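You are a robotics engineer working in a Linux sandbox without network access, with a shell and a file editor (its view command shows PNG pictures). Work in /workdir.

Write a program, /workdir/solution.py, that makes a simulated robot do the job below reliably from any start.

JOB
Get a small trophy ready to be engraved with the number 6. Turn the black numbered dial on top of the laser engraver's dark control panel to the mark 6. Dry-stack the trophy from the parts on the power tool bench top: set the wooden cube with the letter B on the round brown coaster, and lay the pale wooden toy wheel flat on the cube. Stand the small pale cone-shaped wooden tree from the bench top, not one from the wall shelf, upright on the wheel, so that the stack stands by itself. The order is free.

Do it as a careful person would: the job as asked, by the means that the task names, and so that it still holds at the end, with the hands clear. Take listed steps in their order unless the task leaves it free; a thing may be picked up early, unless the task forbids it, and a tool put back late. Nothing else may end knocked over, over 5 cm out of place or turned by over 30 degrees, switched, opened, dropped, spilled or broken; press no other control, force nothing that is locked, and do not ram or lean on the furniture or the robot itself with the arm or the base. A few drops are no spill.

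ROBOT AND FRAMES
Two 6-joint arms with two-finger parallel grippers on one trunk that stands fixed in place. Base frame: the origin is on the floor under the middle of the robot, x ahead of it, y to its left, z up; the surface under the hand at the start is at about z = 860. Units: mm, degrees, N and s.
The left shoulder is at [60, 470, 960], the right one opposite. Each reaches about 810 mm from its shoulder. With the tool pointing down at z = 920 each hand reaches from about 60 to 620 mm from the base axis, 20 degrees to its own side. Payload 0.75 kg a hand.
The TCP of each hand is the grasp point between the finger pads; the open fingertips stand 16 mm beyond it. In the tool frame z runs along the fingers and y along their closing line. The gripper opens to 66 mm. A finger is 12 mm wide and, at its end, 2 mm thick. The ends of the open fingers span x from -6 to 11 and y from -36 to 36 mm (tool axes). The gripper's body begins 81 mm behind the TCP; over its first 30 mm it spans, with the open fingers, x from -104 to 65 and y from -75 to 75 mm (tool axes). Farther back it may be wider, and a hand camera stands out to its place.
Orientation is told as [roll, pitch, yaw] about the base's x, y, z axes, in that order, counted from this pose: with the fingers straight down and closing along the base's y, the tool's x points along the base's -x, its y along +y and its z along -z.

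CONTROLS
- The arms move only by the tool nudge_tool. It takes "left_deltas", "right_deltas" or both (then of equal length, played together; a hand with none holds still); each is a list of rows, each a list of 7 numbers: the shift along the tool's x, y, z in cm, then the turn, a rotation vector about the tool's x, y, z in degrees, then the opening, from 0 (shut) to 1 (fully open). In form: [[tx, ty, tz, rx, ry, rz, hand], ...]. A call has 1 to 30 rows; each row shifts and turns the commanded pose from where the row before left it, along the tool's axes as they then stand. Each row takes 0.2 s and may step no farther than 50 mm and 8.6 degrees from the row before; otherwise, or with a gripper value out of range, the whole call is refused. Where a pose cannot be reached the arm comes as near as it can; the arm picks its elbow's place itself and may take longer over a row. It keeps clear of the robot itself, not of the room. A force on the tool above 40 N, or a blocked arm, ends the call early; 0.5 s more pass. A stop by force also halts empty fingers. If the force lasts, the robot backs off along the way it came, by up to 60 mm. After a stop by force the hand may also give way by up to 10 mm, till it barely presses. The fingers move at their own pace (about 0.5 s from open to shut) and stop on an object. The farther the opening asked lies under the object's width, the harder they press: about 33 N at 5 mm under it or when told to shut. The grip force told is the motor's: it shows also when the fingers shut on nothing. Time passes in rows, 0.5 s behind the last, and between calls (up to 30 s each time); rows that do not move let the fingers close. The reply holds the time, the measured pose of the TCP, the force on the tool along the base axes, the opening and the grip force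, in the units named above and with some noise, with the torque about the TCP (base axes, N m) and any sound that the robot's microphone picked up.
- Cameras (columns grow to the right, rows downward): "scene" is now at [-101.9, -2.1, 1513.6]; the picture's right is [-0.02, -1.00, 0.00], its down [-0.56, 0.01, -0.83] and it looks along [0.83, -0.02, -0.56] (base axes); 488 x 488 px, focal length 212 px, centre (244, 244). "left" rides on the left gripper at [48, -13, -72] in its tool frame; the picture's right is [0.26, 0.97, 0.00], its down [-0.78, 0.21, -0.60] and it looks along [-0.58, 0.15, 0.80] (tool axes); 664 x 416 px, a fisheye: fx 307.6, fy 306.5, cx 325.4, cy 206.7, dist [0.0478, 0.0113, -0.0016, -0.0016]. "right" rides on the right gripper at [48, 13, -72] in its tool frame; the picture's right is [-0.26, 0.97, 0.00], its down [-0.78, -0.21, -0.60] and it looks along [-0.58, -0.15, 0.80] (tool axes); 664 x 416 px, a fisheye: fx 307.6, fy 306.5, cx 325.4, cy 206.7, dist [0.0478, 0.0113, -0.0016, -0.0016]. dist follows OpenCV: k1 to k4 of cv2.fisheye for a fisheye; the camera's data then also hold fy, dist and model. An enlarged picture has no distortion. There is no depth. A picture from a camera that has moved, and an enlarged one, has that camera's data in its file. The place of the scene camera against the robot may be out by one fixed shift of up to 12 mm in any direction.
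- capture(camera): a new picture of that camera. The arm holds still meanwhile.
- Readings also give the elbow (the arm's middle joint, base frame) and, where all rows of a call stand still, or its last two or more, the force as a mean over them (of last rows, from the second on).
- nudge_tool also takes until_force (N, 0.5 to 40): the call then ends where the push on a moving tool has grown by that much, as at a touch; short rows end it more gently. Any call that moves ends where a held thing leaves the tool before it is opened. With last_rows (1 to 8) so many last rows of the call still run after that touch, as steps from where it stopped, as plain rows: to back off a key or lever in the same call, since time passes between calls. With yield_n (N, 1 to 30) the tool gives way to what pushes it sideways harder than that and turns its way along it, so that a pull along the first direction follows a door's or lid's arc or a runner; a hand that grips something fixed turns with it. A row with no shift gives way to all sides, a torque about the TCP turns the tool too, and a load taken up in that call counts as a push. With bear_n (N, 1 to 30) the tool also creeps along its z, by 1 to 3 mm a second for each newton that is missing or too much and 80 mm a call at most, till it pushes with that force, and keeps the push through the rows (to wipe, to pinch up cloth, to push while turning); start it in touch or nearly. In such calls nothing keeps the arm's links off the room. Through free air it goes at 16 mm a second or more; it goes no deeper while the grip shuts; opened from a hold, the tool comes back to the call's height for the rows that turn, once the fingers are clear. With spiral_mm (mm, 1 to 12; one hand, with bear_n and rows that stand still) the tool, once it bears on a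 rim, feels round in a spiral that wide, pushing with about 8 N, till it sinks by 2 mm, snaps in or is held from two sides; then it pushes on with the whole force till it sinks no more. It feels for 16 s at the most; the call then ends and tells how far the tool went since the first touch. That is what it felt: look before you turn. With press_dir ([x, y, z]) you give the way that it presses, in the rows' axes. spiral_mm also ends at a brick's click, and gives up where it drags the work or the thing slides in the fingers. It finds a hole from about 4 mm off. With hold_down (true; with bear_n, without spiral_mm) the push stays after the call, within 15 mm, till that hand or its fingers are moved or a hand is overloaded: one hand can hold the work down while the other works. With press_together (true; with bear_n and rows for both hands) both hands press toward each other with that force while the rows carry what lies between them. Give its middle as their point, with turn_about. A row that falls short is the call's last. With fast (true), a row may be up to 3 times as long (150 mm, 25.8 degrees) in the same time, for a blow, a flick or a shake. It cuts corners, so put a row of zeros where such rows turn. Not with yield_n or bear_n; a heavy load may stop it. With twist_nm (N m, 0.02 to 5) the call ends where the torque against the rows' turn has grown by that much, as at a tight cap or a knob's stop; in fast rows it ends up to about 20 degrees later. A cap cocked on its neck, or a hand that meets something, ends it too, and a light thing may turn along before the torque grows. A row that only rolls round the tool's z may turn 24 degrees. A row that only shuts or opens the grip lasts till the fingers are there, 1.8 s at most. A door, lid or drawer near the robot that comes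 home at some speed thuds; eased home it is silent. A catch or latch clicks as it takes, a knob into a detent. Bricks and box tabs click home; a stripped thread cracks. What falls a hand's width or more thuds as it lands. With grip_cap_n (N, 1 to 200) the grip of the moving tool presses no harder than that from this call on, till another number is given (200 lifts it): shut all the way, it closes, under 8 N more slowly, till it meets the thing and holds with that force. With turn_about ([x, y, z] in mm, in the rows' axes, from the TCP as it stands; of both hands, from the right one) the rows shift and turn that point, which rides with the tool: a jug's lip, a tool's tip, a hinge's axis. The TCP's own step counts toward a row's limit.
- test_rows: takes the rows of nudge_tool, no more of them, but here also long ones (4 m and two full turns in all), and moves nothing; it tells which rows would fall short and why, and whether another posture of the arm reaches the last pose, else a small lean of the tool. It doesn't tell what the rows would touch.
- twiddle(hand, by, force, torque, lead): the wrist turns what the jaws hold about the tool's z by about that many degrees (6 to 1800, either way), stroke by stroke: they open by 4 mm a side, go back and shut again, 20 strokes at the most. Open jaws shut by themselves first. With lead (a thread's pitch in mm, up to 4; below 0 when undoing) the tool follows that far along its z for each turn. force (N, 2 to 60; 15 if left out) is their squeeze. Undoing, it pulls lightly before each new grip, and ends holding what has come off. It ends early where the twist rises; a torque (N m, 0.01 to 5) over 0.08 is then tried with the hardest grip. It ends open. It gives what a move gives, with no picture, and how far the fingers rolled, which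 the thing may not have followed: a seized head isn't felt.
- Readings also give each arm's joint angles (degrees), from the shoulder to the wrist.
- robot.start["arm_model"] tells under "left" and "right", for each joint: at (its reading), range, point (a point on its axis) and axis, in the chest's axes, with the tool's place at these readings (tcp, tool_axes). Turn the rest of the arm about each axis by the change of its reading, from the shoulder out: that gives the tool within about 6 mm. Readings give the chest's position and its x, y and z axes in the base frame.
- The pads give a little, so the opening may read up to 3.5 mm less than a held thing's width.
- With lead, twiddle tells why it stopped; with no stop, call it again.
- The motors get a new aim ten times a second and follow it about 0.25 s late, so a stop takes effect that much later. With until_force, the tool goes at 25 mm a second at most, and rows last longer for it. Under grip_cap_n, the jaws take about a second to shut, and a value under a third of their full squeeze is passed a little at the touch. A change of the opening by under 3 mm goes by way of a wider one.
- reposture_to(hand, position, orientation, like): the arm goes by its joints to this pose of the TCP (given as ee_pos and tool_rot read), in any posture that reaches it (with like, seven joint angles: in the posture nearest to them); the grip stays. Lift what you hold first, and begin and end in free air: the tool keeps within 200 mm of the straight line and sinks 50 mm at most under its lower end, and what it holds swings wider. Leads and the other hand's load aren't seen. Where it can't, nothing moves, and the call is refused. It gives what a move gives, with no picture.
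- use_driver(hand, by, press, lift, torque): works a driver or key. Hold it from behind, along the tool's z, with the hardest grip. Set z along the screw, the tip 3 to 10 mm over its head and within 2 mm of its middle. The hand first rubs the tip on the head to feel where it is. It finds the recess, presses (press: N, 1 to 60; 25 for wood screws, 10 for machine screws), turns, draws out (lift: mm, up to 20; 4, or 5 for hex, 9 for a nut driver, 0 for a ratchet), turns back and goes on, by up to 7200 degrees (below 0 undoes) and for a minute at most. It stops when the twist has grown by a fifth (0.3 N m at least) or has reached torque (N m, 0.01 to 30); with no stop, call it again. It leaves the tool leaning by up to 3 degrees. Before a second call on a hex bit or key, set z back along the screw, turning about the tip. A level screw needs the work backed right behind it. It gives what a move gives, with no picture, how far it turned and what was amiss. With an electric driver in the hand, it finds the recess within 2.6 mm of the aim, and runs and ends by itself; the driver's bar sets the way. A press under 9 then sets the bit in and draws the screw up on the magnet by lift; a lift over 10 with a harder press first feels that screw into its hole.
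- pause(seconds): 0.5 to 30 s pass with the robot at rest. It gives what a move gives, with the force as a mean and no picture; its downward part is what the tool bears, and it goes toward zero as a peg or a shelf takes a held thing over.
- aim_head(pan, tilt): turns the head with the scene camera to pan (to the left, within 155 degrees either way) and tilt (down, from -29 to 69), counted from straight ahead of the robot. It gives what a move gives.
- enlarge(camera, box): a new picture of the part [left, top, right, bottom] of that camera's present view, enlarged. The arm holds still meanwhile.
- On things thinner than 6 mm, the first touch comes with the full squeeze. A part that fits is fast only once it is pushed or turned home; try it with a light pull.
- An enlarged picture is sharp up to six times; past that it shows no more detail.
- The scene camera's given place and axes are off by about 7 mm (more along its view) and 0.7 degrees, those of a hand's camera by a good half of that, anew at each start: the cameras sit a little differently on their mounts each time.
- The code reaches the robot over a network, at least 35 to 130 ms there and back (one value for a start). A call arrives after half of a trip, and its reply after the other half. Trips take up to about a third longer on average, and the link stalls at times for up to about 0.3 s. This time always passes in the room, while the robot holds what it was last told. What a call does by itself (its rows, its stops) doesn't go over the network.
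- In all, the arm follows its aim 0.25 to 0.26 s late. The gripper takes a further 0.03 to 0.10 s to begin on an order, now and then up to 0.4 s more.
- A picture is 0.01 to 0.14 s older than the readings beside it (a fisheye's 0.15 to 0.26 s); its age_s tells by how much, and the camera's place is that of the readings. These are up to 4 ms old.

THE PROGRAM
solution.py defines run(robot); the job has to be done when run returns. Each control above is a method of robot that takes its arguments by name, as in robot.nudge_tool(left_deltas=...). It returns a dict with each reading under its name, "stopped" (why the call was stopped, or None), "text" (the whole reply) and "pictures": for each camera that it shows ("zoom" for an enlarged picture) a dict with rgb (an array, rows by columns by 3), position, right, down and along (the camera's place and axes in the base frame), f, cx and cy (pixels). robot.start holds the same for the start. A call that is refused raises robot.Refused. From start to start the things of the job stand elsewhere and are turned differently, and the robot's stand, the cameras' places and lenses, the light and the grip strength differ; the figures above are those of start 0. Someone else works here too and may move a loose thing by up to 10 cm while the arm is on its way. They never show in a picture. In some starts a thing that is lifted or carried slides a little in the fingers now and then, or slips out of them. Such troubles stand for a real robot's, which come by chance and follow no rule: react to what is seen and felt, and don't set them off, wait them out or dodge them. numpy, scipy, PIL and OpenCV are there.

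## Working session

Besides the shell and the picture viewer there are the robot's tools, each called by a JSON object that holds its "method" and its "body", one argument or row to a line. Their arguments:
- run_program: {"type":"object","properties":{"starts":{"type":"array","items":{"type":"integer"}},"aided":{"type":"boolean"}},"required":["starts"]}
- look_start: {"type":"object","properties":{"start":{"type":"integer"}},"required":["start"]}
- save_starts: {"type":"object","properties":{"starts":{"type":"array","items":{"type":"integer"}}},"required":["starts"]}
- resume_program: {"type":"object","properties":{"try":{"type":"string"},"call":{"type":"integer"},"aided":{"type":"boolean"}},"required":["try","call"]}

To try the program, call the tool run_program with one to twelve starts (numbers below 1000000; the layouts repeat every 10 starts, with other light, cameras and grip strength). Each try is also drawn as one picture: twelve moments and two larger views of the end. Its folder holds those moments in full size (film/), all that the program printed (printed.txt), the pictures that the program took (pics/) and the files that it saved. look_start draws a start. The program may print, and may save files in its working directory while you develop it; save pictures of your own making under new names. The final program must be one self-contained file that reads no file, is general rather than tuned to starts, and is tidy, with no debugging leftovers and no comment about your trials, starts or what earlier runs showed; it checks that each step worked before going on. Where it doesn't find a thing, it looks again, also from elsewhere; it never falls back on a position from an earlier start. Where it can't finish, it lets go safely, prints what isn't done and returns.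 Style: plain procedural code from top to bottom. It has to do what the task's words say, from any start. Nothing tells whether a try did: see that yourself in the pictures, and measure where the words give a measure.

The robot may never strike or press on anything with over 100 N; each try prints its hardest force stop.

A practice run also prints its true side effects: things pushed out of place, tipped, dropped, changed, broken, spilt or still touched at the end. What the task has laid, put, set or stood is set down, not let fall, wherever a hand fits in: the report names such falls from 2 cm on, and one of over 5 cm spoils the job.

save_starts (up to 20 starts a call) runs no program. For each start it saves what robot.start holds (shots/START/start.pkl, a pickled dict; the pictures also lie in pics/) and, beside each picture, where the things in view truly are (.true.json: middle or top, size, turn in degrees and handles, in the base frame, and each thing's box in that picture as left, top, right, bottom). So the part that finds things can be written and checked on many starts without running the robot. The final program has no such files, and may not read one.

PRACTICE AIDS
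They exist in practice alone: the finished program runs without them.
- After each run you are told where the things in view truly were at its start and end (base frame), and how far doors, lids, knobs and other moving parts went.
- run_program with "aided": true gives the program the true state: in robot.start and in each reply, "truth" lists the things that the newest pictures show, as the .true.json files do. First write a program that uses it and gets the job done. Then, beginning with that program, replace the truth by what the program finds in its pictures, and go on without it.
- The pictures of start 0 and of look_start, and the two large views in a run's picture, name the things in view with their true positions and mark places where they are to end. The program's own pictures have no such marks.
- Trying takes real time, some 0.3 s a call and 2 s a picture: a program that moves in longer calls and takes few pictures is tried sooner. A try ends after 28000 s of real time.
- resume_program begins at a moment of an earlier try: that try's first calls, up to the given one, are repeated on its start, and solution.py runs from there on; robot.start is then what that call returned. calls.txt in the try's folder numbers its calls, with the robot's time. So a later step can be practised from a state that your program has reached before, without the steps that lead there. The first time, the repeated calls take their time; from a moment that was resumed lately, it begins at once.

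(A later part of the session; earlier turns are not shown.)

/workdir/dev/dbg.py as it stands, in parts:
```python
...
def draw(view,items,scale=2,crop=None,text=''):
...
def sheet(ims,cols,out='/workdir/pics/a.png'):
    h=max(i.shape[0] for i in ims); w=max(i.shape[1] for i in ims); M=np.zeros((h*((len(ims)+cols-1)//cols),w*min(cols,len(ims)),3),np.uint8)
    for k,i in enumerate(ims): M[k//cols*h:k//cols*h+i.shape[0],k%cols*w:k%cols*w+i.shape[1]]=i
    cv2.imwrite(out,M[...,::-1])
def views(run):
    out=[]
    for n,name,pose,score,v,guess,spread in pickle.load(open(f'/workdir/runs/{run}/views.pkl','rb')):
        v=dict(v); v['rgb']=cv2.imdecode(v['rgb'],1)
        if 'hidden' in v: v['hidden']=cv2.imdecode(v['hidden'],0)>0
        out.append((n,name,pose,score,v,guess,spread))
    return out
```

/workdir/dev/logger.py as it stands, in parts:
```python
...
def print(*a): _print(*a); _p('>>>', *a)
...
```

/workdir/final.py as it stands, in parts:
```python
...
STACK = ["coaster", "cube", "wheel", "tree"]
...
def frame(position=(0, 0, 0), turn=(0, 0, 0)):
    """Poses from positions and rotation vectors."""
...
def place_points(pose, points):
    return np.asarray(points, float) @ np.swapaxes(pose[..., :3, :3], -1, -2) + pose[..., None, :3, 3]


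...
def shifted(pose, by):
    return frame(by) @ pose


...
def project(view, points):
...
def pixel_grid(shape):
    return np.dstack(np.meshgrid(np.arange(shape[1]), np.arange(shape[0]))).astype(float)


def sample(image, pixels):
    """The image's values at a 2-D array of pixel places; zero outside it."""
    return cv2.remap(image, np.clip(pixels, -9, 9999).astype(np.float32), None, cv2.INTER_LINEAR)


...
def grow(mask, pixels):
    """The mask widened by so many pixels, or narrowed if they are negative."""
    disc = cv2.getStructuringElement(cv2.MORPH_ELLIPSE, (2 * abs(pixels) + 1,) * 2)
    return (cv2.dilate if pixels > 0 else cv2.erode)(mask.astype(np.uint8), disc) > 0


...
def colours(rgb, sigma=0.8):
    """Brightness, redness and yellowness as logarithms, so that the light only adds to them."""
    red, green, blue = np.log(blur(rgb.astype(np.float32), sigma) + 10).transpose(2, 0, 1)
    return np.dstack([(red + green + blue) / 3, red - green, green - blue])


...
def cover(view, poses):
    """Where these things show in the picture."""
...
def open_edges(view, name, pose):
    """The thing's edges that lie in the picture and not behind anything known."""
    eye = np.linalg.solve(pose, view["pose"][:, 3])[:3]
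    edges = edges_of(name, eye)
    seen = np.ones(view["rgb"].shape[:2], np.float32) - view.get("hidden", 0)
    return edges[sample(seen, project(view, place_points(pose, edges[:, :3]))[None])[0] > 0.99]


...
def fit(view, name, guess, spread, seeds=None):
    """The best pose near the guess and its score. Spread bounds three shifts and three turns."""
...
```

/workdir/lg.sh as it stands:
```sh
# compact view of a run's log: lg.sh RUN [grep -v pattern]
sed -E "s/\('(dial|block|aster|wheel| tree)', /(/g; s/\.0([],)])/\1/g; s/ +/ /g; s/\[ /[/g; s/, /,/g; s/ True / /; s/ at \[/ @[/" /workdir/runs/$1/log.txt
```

View /workdir/pics/a.png

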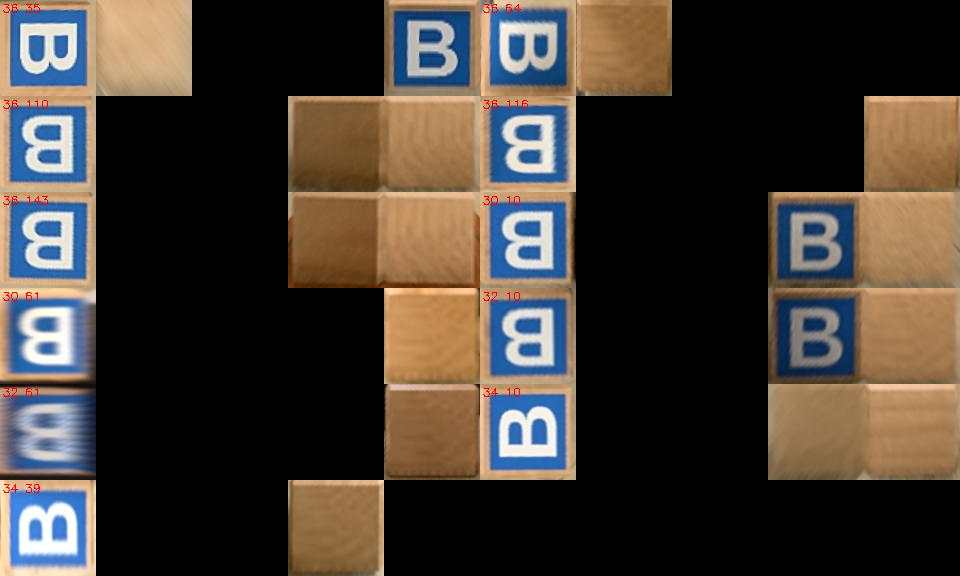

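```bash
cd /workdir
cat > /tmp/a.py <<'E'
exec(open('/workdir/final.py').read()); exec(open('/workdir/dev/dbg.py').read())
ims=[]
for run in ('011_start30','011_start32','011_start34'):
    V=views(run); last={}
    for i,(n,name,pose,score,v,g,s) in enumerate(V):
        if v['dist'] is None: last[name]=pose; continue
        if name in STACK and list(s)[:4]==[4,4,4,4] and np.linalg.norm((pose-last['coaster'])[:2,3])<15:
            k=STACK.index(name)
            v['hidden']=v['hidden']|grow(cover(v,{name:pose,**{b:last[b] for b in STACK[1:k]}}),6)
            p,sc=fit(v,'coaster',last['coaster'],[8,8,4,0,0,0])
            nul=[fit(v,'coaster',shifted(last['coaster'],d),[8,8,4,0,0,0])[1] for d in [(30,0,0),(0,30,0),(-30,0,0),(0,-30,0)]]
            print(run,n,name,len(open_edges(v,'coaster',p)),'%.2f'%sc,(p-last['coaster'])[:3,3],np.round(nul,2))
            im=draw(v,[(name,pose),('coaster',p)],1); v2=dict(v); del v2['hidden']; im2=draw(v2,[(name,pose)],1)
            ims.append(cv2.resize(((im//2)+(im2//2)),None,fx=.66,fy=.66,interpolation=cv2.INTER_AREA))
sheet(ims,3)
E
python3 /tmp/a.py; sh lg.sh 011_start30 | grep -v 'fit head' | awk -F'[[ ]' '$2>=62 && $2<=90' | cut -c1-150
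```

```text
011_start30 71 cube 106 0.72 [ 0.81 -0.03 -0.56] [0.16 0.1  0.21 0.09]
011_start30 103 wheel 103 0.78 [ 0.5  -0.12 -0.32] [0.23 0.78 0.78 0.78]
011_start30 135 tree 45 0.80 [ 0.05 -0.38  0.09] [0.18 0.03 0.   0.12]
011_start32 105 cube 113 0.74 [ 0.3   0.46 -0.4 ] [ 0.4  -0.02  0.46  0.1 ]
011_start32 139 wheel 66 0.80 [-0.13  0.41 -0.63] [ 0.16 -0.01  0.8   0.08]
011_start32 171 tree 17 0.00 [0. 0. 0.] [0.07 0.   0.   0.06]
011_start34 49 cube 160 0.70 [ 0.39 -0.35 -0.34] [0.28 0.03 0.22 0.1 ]
011_start34 82 wheel 105 0.73 [0.28 0.33 0.18] [0.39 0.07 0.23 0.16]
011_start34 140 tree 35 0.73 [-1.89  2.91 -0.66] [0.21 0.17 0.   0.37]
[62 138s] go r 6 [365.4 40.8 911.4] [68. 44.] miss [0.3 -1.6 -1. ] F14 [39. 80.]
[63 138s] arm [10.6 -12.1 -5.7] [-1.9 2.3 1.5]
[63 138s] look w 66.1 (180.5) ([371,67,880],0) ([451,-79,867],0) ([350,-100,867],0) ([380,-220,911],0)
[63 138s] fit hand cube 0.44 [0.3 0.2 -0.2] [0. 0. -1.1] @[375.4 64.5 860.6]
[64 141s] go r 5 [371.9 56.5 893.9] [67. 44.] miss [-1.1 -1.1 -0.5] F17 [43. 76.]
[66 145s] grip 0 38.8 [371.5 56.1 894.7] F [-2,-2.1,-0.4]
[67 147s] go r 4 [371.5 56.1 912.7] [66. 44.] miss [0. 0.4 -4.7] F11 [42. 75.]
[68 151s] go r 13 [388.2 -34.2 950.6] [25. 44.] miss [-1.2 1. -1.3] F13 [31. 85.]
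[69 151s] arm [20.1 -22.5 -3.7] [-2.7 0.5 -2.3]
[69 151s] look w 38.8 (180.5) ([402,-37,937],1) ([451,-79,867],0) ([350,-100,867],0) ([380,-220,911],0)
[69 151s] fit hand cube 0.39 [-0.7 0.6 -1.1] [1.6 2.8 3.2] @[405.3 -39.8 916.3]
[69 151s] fit hand coaster 0.63 [2.4 -1.3 -2.2] [0. 0. 0.] @[456.9 -81.9 857.8]
[70 155s] go r 5 [447.1 -85.6 924.5] [22. 47.] miss [0.1 2.9 4. ] F16 [32. 90.]
[71 155s] arm [20.9 -21. -2.9] [-3. 0.1 -2.9]
[71 155s] look w 38.8 (180.5) ([455,-76,915],2) ([451,-79,867],0) ([350,-100,867],0) ([380,-220,911],0)
[71 155s] fit hand cube 0.42 [0.2 0. -0.1] [-0.3 0.8 0.3] @[458.4 -77.5 894.6]
[72 157s] go r 3 [446.4 -85.9 913.4] [21. 48.] miss [-0.2 -0.5 0.2] F5 [32. 93.]
[73 160s] go r 7 T [446.4 -85.9 901.4] [21. 48.] miss [1.9 -0.1 5.4] F7 [33. 93.]
[75 163s] grip 66.0 66.1 [449.2 -85.1 909. ] F [4.4,5.8,-0.6]
[77 165s] grip 66.0 66.1 [448.7 -85.2 908.7] F [1.3,-1.3,-3.3]
[78 168s] go r 8 [406.3 -100.9 948.2] [21. 49.] miss [0.9 0.8 0.1] F17 [24. 99.]
[79 174s] go r 26 [321.5 -491.3 1155.3] [-3. -0.] miss [-1.1 -0.7 -1. ] F8 [-8. 80.]
[89 176s] SURVEY None 6.0 1 (180.5) ([457,-81,894],0) ([451,-79,867],0) ([350,-100,867],0) ([380,-220,911],0)
[90 196s] go r 21 [324.2 -141.4 1010.9] [53. 0.] miss [1.7 -2. 0.7] F17 [23. 73.]
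```

View /workdir/pics/a.png

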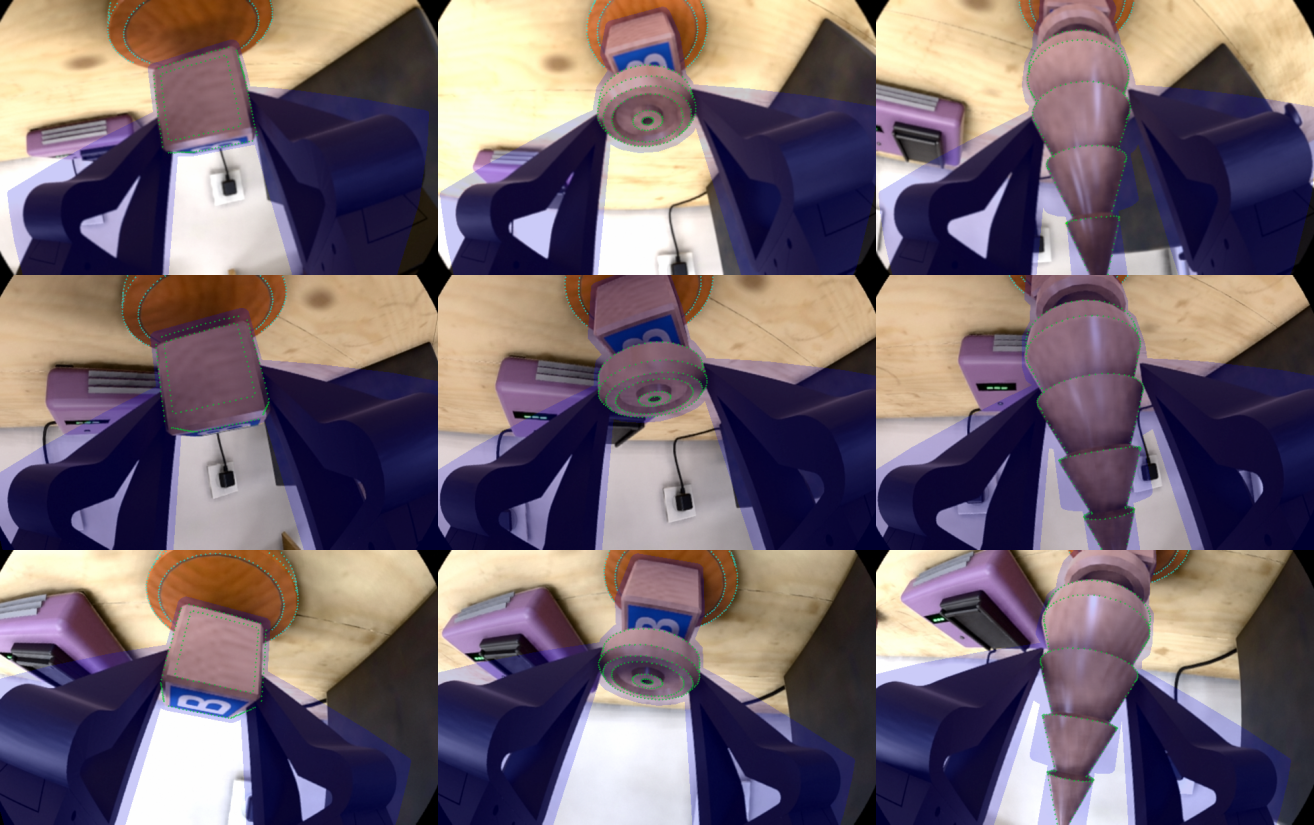

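```bash
cd /workdir && cat > /tmp/a.py <<'E'
exec(open('/workdir/final.py').read()); exec(open('/workdir/dev/dbg.py').read())
acc=[]
for run,yaw,side in [('011_start30',180,180),('011_start32',180,180),('011_start36',270,270)]:
    n,name,pose,score,v,g,s=[v for v in views(run) if v[1]=='cube'][0]
    P=pose@frame(turn=(0,0,yaw))
    G=(pixel_grid((13,13))-6)*(2,-2)
    for F in (P@frame((0,0,40)),P@frame((0,-20,20),(90,0,0))):
        a=sample(colours(v['rgb'],.6)[...,0],project(v,place_points(F,np.pad(G,((0,0),(0,0),(0,1))))))
        a=np.exp(a); acc.append((a-a.min())/(a.max()-a.min()))
A=np.mean(acc,0)
for r in A: print(''.join(' .:-=+*#%@'[int(x*9.99)]*2 for x in r),' ',''.join('#' if x>.45 else '.' for x in r))
print([round(np.corrcoef(a.ravel(),(A>.45).ravel())[0,1],2) for a in acc],[round(np.corrcoef(a.ravel(),(A>.45).ravel()[::-1])[0,1],2) for a in acc])
E
python3 /tmp/a.py; cat dev/t5.py dev/t6.py dev/fake.py
```

```text
  ----==========--..         .............
  ##@@@@@@@@@@@@@@%%--       .#########...
  ##@@%%======++@@@@@@..     .##########..
  ##@@%%        ==@@@@..     .###....###..
  ##%%%%        ++@@@@       .###....###..
  ##%%%%********@@%%==       .##########..
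  ##%%@@@@@@@@@@@@%%--       .#########...
  ##%%%%--------++@@@@==     .###....###..
  ##%%%%          ##@@%%     .###.....###.
  ##%%%%          %%@@%%     .###.....###.
  **%%%%========**@@@@++     .###.#######.
  ##%%%%@@%%%%@@@@%%**       .##########..
  --========--==--::         .............
[np.float64(0.9), np.float64(0.87), np.float64(0.85), np.float64(0.82), np.float64(0.88), np.float64(0.91)] [np.float64(0.59), np.float64(0.61), np.float64(0.54), np.float64(0.62), np.float64(0.59), np.float64(0.63)]
exec(open('fake.py').read()); import time,sys
ims=[]; W={}; _f=fit_resting
def fit_resting(v,n,g,r):
    P,sc=_f(v,n,g,r); S.append(f'{n[:2]}{sc:.2f}'+('*' if v['rgb'].shape[0]==488 else '')); return P,sc
for s in (0,2,7,11,12,13,14,15,16,17,18,19):
    r=Fake(f'005_start{s}'); w={'level':0,'seen':{}}; t=time.time(); S=[]; miss=survey(r,w,0); print(s,miss,r.n,'%.1fs'%(time.time()-t),w.get('mark'),[(w['poses'][n]-true_pose(r.start['truth'],n))[:2,3].round(0).tolist() for n in TRUE] if not miss else '')
    if s in(12,17): print(*S)
    if miss: print(*S); continue
    g=w['ground']; im=g['rgb'].copy(); im[~g['flat']]//=2; im[g['gear']==0]=(255,0,0); ims.append(cv2.resize(im,None,fx=.45,fy=.45,interpolation=cv2.INTER_AREA)); g.pop('fields',0); W[s]=(w,{k:v for k,v in r.start.items()})
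sheet(ims,6); pickle.dump(W,open('worlds.pkl','wb'))
exec(open('fake.py').read()); exec(open('s4_plan.py').read()); import time
W=pickle.load(open('worlds.pkl','rb'))
def desc(arm,p): return f"{arm['name']} az {lean_of(p)[0]:.0f} tilt {lean_of(p)[1]:.0f} q {joints(arm,p).round(0)}"
for s in (0,11,12,13,14,15,16,7,18,19):
    w,st=W[s]; arms=[new_arm(st,h) for h in('left','right')]; t=time.time()
    arm,pick,stroke=plan_stroke(w,arms,-90); print(s,'dial',desc(arm,pick),stroke,plan_way(w,arm,backed(pick,60)) is not None,'%.1f'%(time.time()-t))
    for below,name in zip(STACK,STACK[1:]):
        t=time.time(); goal=lifted(w['poses'][below],HEIGHT[below]); tot=best_move(w,arms,name,w['poses'][name],goal)[0]; arm,pick,g=plan_move(w,arms,name,goal)
        print('  ',name,'%.1f'%tot,desc(arm,pick) if arm else None,'' if g is goal or g is None else g[:3,3],'%.1f'%(time.time()-t),arm and plan_way(w,arm,backed(pick,60)) is not None,'%.1f'%(time.time()-t))
        w['poses'][name]=goal
# a stand-in robot that serves enlargements from logged pictures
for f in ['s0_head.py','s1_vision.py','s2_arm.py','s3_survey.py','dbg.py']: exec(open('/workdir/dev/'+f).read())
class Fake:
    def __init__(s,run):
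        s.L=load(run); s.start=s.L[0]; s.scene=s.L[1]['pictures']['scene']; s.Z=[as_view(s.scene)]+[as_view(e['pictures']['zoom']) for e in s.L if e['tag'].startswith('zoom')]; s.n=0
    def aim_head(s,**k): pass
    def capture(s,camera): return {'pictures':{'scene':s.scene}}
    def enlarge(s,camera,box):
        s.n+=1; p=dict(s.scene); k=488/(box[2]-box[0]); p.update(f=p['f']*k,cx=(p['cx']-box[0])*k,cy=(p['cy']-box[1])*k); p.pop('fy',None)
        v=as_view(p); R=rays(v,pixel_grid((488,488)))*500+v['pose'][:3,3]; im=np.zeros((488,488,3),np.uint8)
        for z in sorted(s.Z,key=lambda z:z['focal'][0]):
            u=project(z,R); ok=(u>1).all(-1)&(u<486).all(-1); im[ok]=sample(z['rgb'],u)[ok]
        p['rgb']=im; return {'pictures':{'zoom':p}}
```

```bash
cd /workdir && ls -la && ls dev && cat dev/build.sh && cat dev/s0_head.py && cat dev/s1_vision.py
```

```text
total 308
drwxr-xr-x  8 agent agent  4096 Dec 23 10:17 .
drwxr-xr-x 22 root  root   4096 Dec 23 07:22 ..
drwxr-xr-x  2 agent agent  4096 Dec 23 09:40 __pycache__
drwxr-xr-x  2 agent agent  4096 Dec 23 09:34 dev
-rw-r--r--  1 agent agent 52654 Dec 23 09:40 final.py
-rw-r--r--  1 agent agent   214 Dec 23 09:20 lg.sh
-rw-r--r--  1 agent agent   598 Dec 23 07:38 mont.py
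drwxr-xr-x  2 agent agent  4096 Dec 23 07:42 pics
drwxr-xr-x 32 agent agent  4096 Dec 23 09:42 runs
drwxr-xr-x 22 agent agent  4096 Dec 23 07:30 shots
-rw-r--r--  1 agent agent 55324 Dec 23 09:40 solution.py
drwxr-xr-x  3 agent agent  4096 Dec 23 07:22 start0
-rw-r--r--  1 agent agent 50671 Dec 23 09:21 v1.py
-rw-r--r--  1 agent agent 53208 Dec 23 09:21 v1_logged.py
-rw-r--r--  1 agent agent 52654 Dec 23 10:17 v2.py
an0.py
an1.py
an2.py
an3.py
an4.py
an5.py
an6.py
base0.py
build.sh
dbg.py
e1.py
e2.py
e3.py
e4.py
e5.py
e6.py
e7.py
fake.py
logger.py
mounts.pkl
s0_head.py
s1_vision.py
s2_arm.py
s3_survey.py
s4_plan.py
s5_job.py
t1.py
t2.py
t3.py
t4.py
t5.py
t6.py
worlds.pkl
cd /workdir/dev; cat s0_head.py s1_vision.py s2_arm.py s3_survey.py s4_plan.py s5_job.py > ../final.py
if [ "$1" = final ]; then cp ../final.py ../solution.py; else cat ../final.py logger.py > ../solution.py; fi; python3 -m py_compile ../solution.py
"""Turn the engraver's dial to 6 and stack cube, wheel and tree on the coaster.

The head camera maps the bench and finds the parts by fitting their outlines.
Each hand finds its true pose in that map by matching its own picture to the
bench's grain, since the motors' readings are off by millimetres and degrees.
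Lengths are in mm, angles in degrees, poses are 4 x 4 matrices.
"""
from itertools import islice, product

import cv2
import numpy as np
from scipy.spatial.transform import Rotation

BENCH_Z = 860.0
PANEL_Z = BENCH_Z + 190.0
MAP_LOW, MAP_HIGH = (210, -470), (860, 470)
STACK = ["coaster", "cube", "wheel", "tree"]
HEIGHT = {"coaster": 14.0, "cube": 40.0, "wheel": 14.0, "tree": 102.0}

# Round parts as (radius, height) from the foot up, and the circles that show on them.
PROFILE = {
    "coaster": [(43.5, 0), (44.7, 1.5), (44.7, 12.5), (43.5, 14)],
    "wheel": [(20.9, 0), (23.7, 2.8), (23.7, 10.9), (20.9, 14)],
    "tree": [(26, 0), (26, 8.4), (16.5, 30), (22, 30), (11, 53.2), (15.8, 53.2), (6, 75.6), (9.5, 75.6), (0.5, 102)],
    "knob": [(7, 0), (7, 14), (15.3, 14), (15.3, 20.5), (13.5, 22)],
}
CIRCLES = {
    "coaster": [(44.7, 1.5), (44.7, 12.5), (36.7, 14)],
    "wheel": [(23.7, 2.8), (23.7, 10.9), (20.9, 14), (16.8, 14), (7, 14), (2.7, 14)],
    "tree": [(26, 0), (26, 8.4), (22, 30), (15.8, 53.2), (9.5, 75.6)],
    "knob": [(7, 0), (15.3, 14), (15.3, 20.5)],
}

# Bodies to keep clear of, as (x, y, bottom, top, half length, half width, rounding) in each thing's frame.
# The engraver's frame lies at the foot of its dial.
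SOLIDS = {
    "coaster": [(0, 0, 0, 14, 0, 0, 45)],
    "cube": [(0, 0, 0, 40, 18, 18, 2)],
    "wheel": [(0, 0, 0, 14, 0, 0, 24)],
    "tree": [(0, 0, 0, 15, 0, 0, 26), (0, 0, 15, 45, 0, 0, 22), (0, 0, 45, 70, 0, 0, 16), (0, 0, 70, 102, 0, 0, 8)],
    "panel": [(15, 250, -190, 0, 175, 300, 0), (-174, 0, -108, -72, 14, 18, 0), (-180, 270, -32, -12, 22, 70, 0),
              (-110, 0, 0, 10, 0, 20, 13)],
    "knob": [(0, 0, 0, 24, 0, 0, 16)],
}
LYING_TREE = np.array([[-0.259, 0, 0.966, -27], [0, 1, 0, 0], [-0.966, 0, -0.259, 29], [0, 0, 0, 1]])
CLUTTER_HEIGHT = 75.0
GOOD_FIT = {"coaster": 0.35, "cube": 0.31, "wheel": 0.35, "tree": 0.3, "panel": 0.3, "knob": 0.4}

# The dial's marks lie 30 degrees apart, clockwise, with the middle of the scale toward the display.
MARK_STEP, MIDDLE_MARK, WANTED_MARK = 30.0, 4.5, 6

# The arm: link lengths, and how far each joint rests from its aim when it last went down or up in angle.
# The shoulder's lag grows with the reach.
UPPER_ARM, FOREARM, HAND = 305.9, 300.0, 199.7
JOINT_LAG = np.array([[0.1, 0.1, 0.6, 0.15, 0.45, 0.2], [-0.1, -0.35, -0.05, -0.15, -0.05, -0.2]])
SHOULDER_LAG_PER_MM = np.array([0.0049, 0.0015])
# With the elbow bent less than this, the joints' friction alone can read as a force that stops a move.
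STRETCHED = 40.0
OPEN_WIDTH = 66.0
LOOK_FROM = 60.0

# One open finger in the tool frame: its outline as the hand camera sees it, and its hull.
FINGER_EDGE = [(-13.3, 36.1, -20), (-1.4, 32.9, 15.4), (8.5, 33.2, 15.8), (14.8, 46.5, -15)]
FINGER_HULL = [(-2, 32.5, 16), (9, 32.5, 16), (9, 35, 16), (-2, 35, 16), (21, 57, -38), (21, 37, -38),
               (-23, 37, -50), (31, 39, -52), (31, 60, -52), (-28, 60, -55), (22, 39, -75), (-28, 39, -75)]


# Spheres (x, y, z, radius) round a finger, from its inner face, and round the rest of the hand, with a margin.
FINGER_BALLS = np.array([(3.5, 1.5, 11, 5.5), (2, 6, -3, 11), (1, 11, -20, 17), (-9, 15, -42, 18), (12, 15, -42, 18),
                         (-14, 16, -62, 19), (16, 16, -62, 19)])
HAND_BALLS = np.array([*[(0, y, -90, 28) for y in range(-60, 61, 30)], (52, -14, -84, 19), (52, 14, -84, 19),
                       (-92, 0, -120, 38), (-50, 0, -128, 28), (0, 0, -125, 40), (0, 0, -165, 39)])

# How things are gripped: the height on the thing, how far along the tool that spot lies, the best tilt,
# and the width that the fingers then read.
GRIP_HEIGHT = {"cube": 22.0, "wheel": 9.5, "tree": 29.5, "knob": 18.0}
GRIP_DEPTH = {"cube": 7.0, "wheel": 11.0, "tree": 5.0, "knob": 10.0}
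GRIP_TILT = {"cube": 25.0, "wheel": 20.0, "tree": 35.0, "knob": 25.0}
GRIP_WIDTH = {"cube": (34, 47), "wheel": (41, 51), "tree": (24, 54), "knob": (24, 36)}


# ---------------------------------------------------------------- poses and cameras

def frame(position=(0, 0, 0), turn=(0, 0, 0)):
    """Poses from positions and rotation vectors."""
    position, turn = np.broadcast_arrays(np.asarray(position, float), np.asarray(turn, float))
    pose = np.zeros(position.shape[:-1] + (4, 4))
    matrices = Rotation.from_rotvec(np.radians(turn).reshape(-1, 3)).as_matrix()
    pose[..., :3, :3] = matrices.reshape(position.shape + (3,))
    pose[..., :3, 3] = position
    pose[..., 3, 3] = 1
    return pose


def turn_of(pose):
    return Rotation.from_matrix(pose[..., :3, :3]).as_rotvec(degrees=True)


def place_points(pose, points):
    return np.asarray(points, float) @ np.swapaxes(pose[..., :3, :3], -1, -2) + pose[..., None, :3, 3]


def offset(pose, change, pivot=(0, 0, 0)):
    """The pose shifted and turned along its own axes, about a pivot of its own."""
    change = np.asarray(change, float)
    return pose @ frame(change[..., :3] + pivot, change[..., 3:]) @ frame(-np.asarray(pivot, float))


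def shifted(pose, by):
    return frame(by) @ pose


def heading(vector):
    return np.degrees(np.arctan2(vector[..., 1], vector[..., 0]))


def wrap(angle, period=360.0):
    return (angle + period / 2) % period - period / 2


def as_view(picture):
    pose = frame(picture["position"])
    pose[:3, :3] = np.transpose([picture["right"], picture["down"], picture["along"]])
    return {"rgb": np.asarray(picture["rgb"], np.uint8), "pose": pose, "dist": picture.get("dist"),
            "focal": np.array([picture["f"], picture.get("fy", picture["f"])]),
            "centre": np.array([picture["cx"], picture["cy"]]) - 0.5}


def project(view, points):
    local = (points - view["pose"][:3, 3]) @ view["pose"][:3, :3]
    if view["dist"] is None:
        scale = 1 / np.maximum(local[..., 2], 1e-3)
    else:
        radius = np.hypot(local[..., 0], local[..., 1]) + 1e-9
        angle = np.minimum(np.arctan2(radius, local[..., 2]), 1.5)
        scale = angle * np.polyval([*view["dist"][::-1], 1], angle ** 2) / radius
    return view["centre"] + view["focal"] * local[..., :2] * scale[..., None]


def rays(view, pixels):
    flat = (pixels - view["centre"]) / view["focal"]
    ahead = np.ones(flat.shape[:-1])
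    if view["dist"] is not None:
        angle = radius = np.linalg.norm(flat, axis=-1) + 1e-9
        for _ in range(6):
            angle = radius / np.polyval([*view["dist"][::-1], 1], angle ** 2)
        ahead = radius / np.tan(angle)
    local = np.concatenate([flat, ahead[..., None]], axis=-1)
    return (local / np.linalg.norm(local, axis=-1, keepdims=True)) @ view["pose"][:3, :3].T


def on_plane(view, pixels, z):
    way, eye = rays(view, pixels), view["pose"][:3, 3]
    return eye + way * ((z - eye[2]) / np.minimum(way[..., 2:], -1e-3))


def pixel_grid(shape):
    return np.dstack(np.meshgrid(np.arange(shape[1]), np.arange(shape[0]))).astype(float)


def sample(image, pixels):
    """The image's values at a 2-D array of pixel places; zero outside it."""
    return cv2.remap(image, np.clip(pixels, -9, 9999).astype(np.float32), None, cv2.INTER_LINEAR)


def blur(image, sigma):
    return cv2.GaussianBlur(image, (0, 0), sigma)


def grow(mask, pixels):
    """The mask widened by so many pixels, or narrowed if they are negative."""
    disc = cv2.getStructuringElement(cv2.MORPH_ELLIPSE, (2 * abs(pixels) + 1,) * 2)
    return (cv2.dilate if pixels > 0 else cv2.erode)(mask.astype(np.uint8), disc) > 0


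def top_view(tiles, z):
    """Pictures from one place, joined into a view straight down on the plane z, at 1 mm a pixel."""
    eye = tiles[0]["pose"][:3, 3]
    view = {"pose": frame(eye, (180, 0, 0)), "dist": None,
            "focal": np.full(2, eye[2] - z), "centre": np.array([eye[0] - MAP_LOW[0], MAP_HIGH[1] - eye[1]])}
    points = on_plane(view, pixel_grid(np.subtract(MAP_HIGH, MAP_LOW)[::-1]), z)
    total, weights = 0, 1e-6
    for tile in tiles:
        pixels = project(tile, points)
        weight = np.minimum(pixels, np.array(tile["rgb"].shape[1::-1]) - 1 - pixels).min(-1).clip(0)
        total = total + sample(tile["rgb"], pixels) * weight[..., None]
        weights = weights + weight[..., None]
    view["rgb"] = (total / weights).astype(np.uint8)
    # The tint is the colour against the bench's, which fills the brightest third of the view.
    image = colours(view["rgb"], 1.5)
    warmth = image[..., 0] + image[..., 2]
    view["tint"] = image - np.median(image[warmth > np.percentile(warmth, 67)], 0)
    return view


def colours(rgb, sigma=0.8):
    """Brightness, redness and yellowness as logarithms, so that the light only adds to them."""
    red, green, blue = np.log(blur(rgb.astype(np.float32), sigma) + 10).transpose(2, 0, 1)
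    return np.dstack([(red + green + blue) / 3, red - green, green - blue])


def hull_mask(view, pixels):
    mask = np.zeros(view["rgb"].shape[:2], np.uint8)
    return cv2.fillConvexPoly(mask, cv2.convexHull(np.clip(pixels, -9999, 9999).astype(np.int32)), 1) > 0


def cover(view, poses):
    """Where these things show in the picture."""
    mask = np.zeros(view["rgb"].shape[:2], bool)
    ring = circle_edges(1, 0)[:, :2]
    for name, pose in poses.items():
        for x, y, bottom, top, length, width, rounding in SOLIDS[name]:
            rim = (x, y) + np.sign(ring + 1e-6) * (length, width) + ring * rounding
            points = [(*spot, z) for spot in rim for z in (bottom, top)]
            mask |= hull_mask(view, project(view, place_points(pose, points)))
    return mask


# ---------------------------------------------------------------- outlines and their fit

def line_edges(corners, closed=False, spacing=2.0):
    """Rows of point and direction along a chain of corners."""
    corners = np.asarray(corners, float)
    rows = []
    for start, end in zip(corners, np.roll(corners, -1, 0) if closed else corners[1:]):
        length = np.linalg.norm(end - start)
        count = max(1, int(length / spacing))
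        rows += [[*(start + (end - start) * (i + 0.5) / count), *((end - start) / length)] for i in range(count)]
    return np.array(rows)


def circle_edges(radius, z, x=0.0, y=0.0):
    angle = np.linspace(0, 2 * np.pi, int(12 + 2.5 * radius), endpoint=False)
    cos, sin = np.cos(angle), np.sin(angle)
    return np.column_stack([x + radius * cos, y + radius * sin, z + 0 * cos, -sin, cos, 0 * cos])


def box_edges(x0, x1, y0, y1, z, spacing=2.0):
    return line_edges([(x0, y0, z), (x1, y0, z), (x1, y1, z), (x0, y1, z)], True, spacing)


def cube_edges(eye):
    """The painted squares' borders on the faces that show, and the outline along the bevels."""
    rows = []
    for turn in [(0, 0, 0), (180, 0, 0), (90, 0, 0), (-90, 0, 0), (0, 90, 0), (0, -90, 0)]:
        for quarter in range(4):
            face = frame((0, 0, 20), turn) @ frame(turn=(0, 0, 90 * quarter))
            out, _, up = (eye - face[:3, 3]) @ face[:3, :3] - (18, 0, 20)
            if up > 0.2 * np.linalg.norm(eye):
                rows.append(line_edges(place_points(face, [(15.4, -15.4, 20), (15.4, 15.4, 20)])))
            if (up > 0) != (up + out > 0):
                rows.append(line_edges(place_points(face, [(18, -18, 20), (18, 18, 20)])))
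    return np.vstack(rows)


def round_edges(name, eye):
    rows = [circle_edges(radius, z) for radius, z in CIRCLES[name]]
    profile = PROFILE[name]
    for (r0, z0), (r1, z1) in zip(profile, profile[1:]):
        if z1 - z0 < 4:
            continue
        cos = (r0 + (r1 - r0) / (z1 - z0) * (eye[2] - z0)) / max(np.hypot(*eye[:2]), 1e-6)
        for side in (-1, 1) if abs(cos) < 1 else ():
            angle = np.arctan2(eye[1], eye[0]) + side * np.arccos(cos)
            rows.append(line_edges([(r * np.cos(angle), r * np.sin(angle), z) for r, z in [(r0, z0), (r1, z1)]]))
    rows = np.vstack(rows)
    way = eye - rows[:, :3]
    sight = rows[:, :3] + np.arange(1.5, 90, 1.5)[:, None, None] * way / np.linalg.norm(way, axis=1)[:, None]
    radii, levels = np.transpose(profile)
    inside = np.hypot(sight[..., 0], sight[..., 1]) < np.interp(sight[..., 2], levels, radii, 0, 0) - 0.6
    return rows[~inside.any(0)]


def panel_edges():
    """The dial's plate, the display, the two buttons and the panel's sides, about the dial's foot."""
    return np.vstack([box_edges(-37, 37, -37, 37, 0), box_edges(94, 122, -37, 37, 0, 4),
                      box_edges(-160, 190, -50, 50, 0, 10),
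                      circle_edges(11, 8, -110, 20), circle_edges(11, 8, -110, -20)])


def edges_of(name, eye):
    """The edges of a thing that show from the eye, both in the thing's own frame."""
    if name == "panel":
        return np.vstack([panel_edges(), round_edges("knob", eye)])
    if name == "fingers":
        return np.vstack([line_edges(np.multiply(FINGER_EDGE, (1, side, 1)), spacing=1.0) for side in (-1, 1)])
    return cube_edges(eye) if name == "cube" else round_edges(name, eye)


def edge_fields(view):
    """Edge strength and direction (as a doubled angle) at three degrees of blur."""
    if "fields" not in view:
        image = colours(view["rgb"]) * np.float32([1, 3, 2])
        dx, dy = [cv2.Sobel(image, cv2.CV_32F, i, 1 - i, scale=1 / 8) for i in (1, 0)]
        xx, yy, xy = (dx * dx).sum(-1), (dy * dy).sum(-1), (dx * dy).sum(-1)
        field = np.dstack([yy - xx, -2 * xy]) / (cv2.dilate(xx + yy, np.ones((5, 5))) + 0.03 ** 2)[..., None]
        field[view.get("hidden", False)] = 0
        view["fields"] = [blur(field, 2.5), blur(field, 1.2), field]
    return view["fields"]


def open_edges(view, name, pose):
    """The thing's edges that lie in the picture and not behind anything known."""
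    eye = np.linalg.solve(pose, view["pose"][:, 3])[:3]
    edges = edges_of(name, eye)
    seen = np.ones(view["rgb"].shape[:2], np.float32) - view.get("hidden", 0)
    return edges[sample(seen, project(view, place_points(pose, edges[:, :3]))[None])[0] > 0.99]


def edge_scores(view, field, edges, poses):
    """For each pose, how well the picture's edges run along the thing's: 1 at best, 0 by chance."""
    pixels = project(view, place_points(poses, edges[:, :3]))
    run = project(view, place_points(poses, edges[:, :3] + edges[:, 3:] * 0.5)) - pixels
    du, dv = run[..., 0], run[..., 1]
    found = sample(field, pixels)
    return ((found[..., 0] * (du * du - dv * dv) + found[..., 1] * 2 * du * dv) / (du * du + dv * dv + 1e-9)).mean(1)


def fit(view, name, guess, spread, seeds=None):
    """The best pose near the guess and its score. Spread bounds three shifts and three turns."""
    random = np.random.default_rng(0)
    spread = np.asarray(spread, float)
    pivot = (0, 0, min(HEIGHT.get(name, 0) / 2, 35))
    fields = edge_fields(view)
    count = int(np.clip(np.prod(1 + spread / 2), 200, 2500))
    changes = random.uniform(-1, 1, (count, 6)) * spread if seeds is None else seeds
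    step = np.minimum(spread / 3, [2, 2, 2, 4, 4, 4])
    pose = guess
    for generation in range(21):
        if generation % 3 == 0:
            edges = open_edges(view, name, pose)
        if len(edges) < 25:
            return guess, 0.0
        scores = edge_scores(view, fields[min(generation // 5, 2)], edges, offset(guess, changes, pivot))
        doubt = 0.015 * ((changes / np.maximum(spread, 1e-6)) ** 2).sum(1)
        best = np.argsort(doubt - scores)[:24]
        pose, score = offset(guess, changes[best[0]], pivot), scores[best[0]]
        parent, one, other = changes[random.choice(best, (3, 120))]
        noise = random.normal(size=(120, 6)) * step * 0.8 ** generation
        changes = np.vstack([changes[best], parent + (one - other) * random.uniform(0, 1.3, (120, 1)) + noise])
    return pose, float(score)
```

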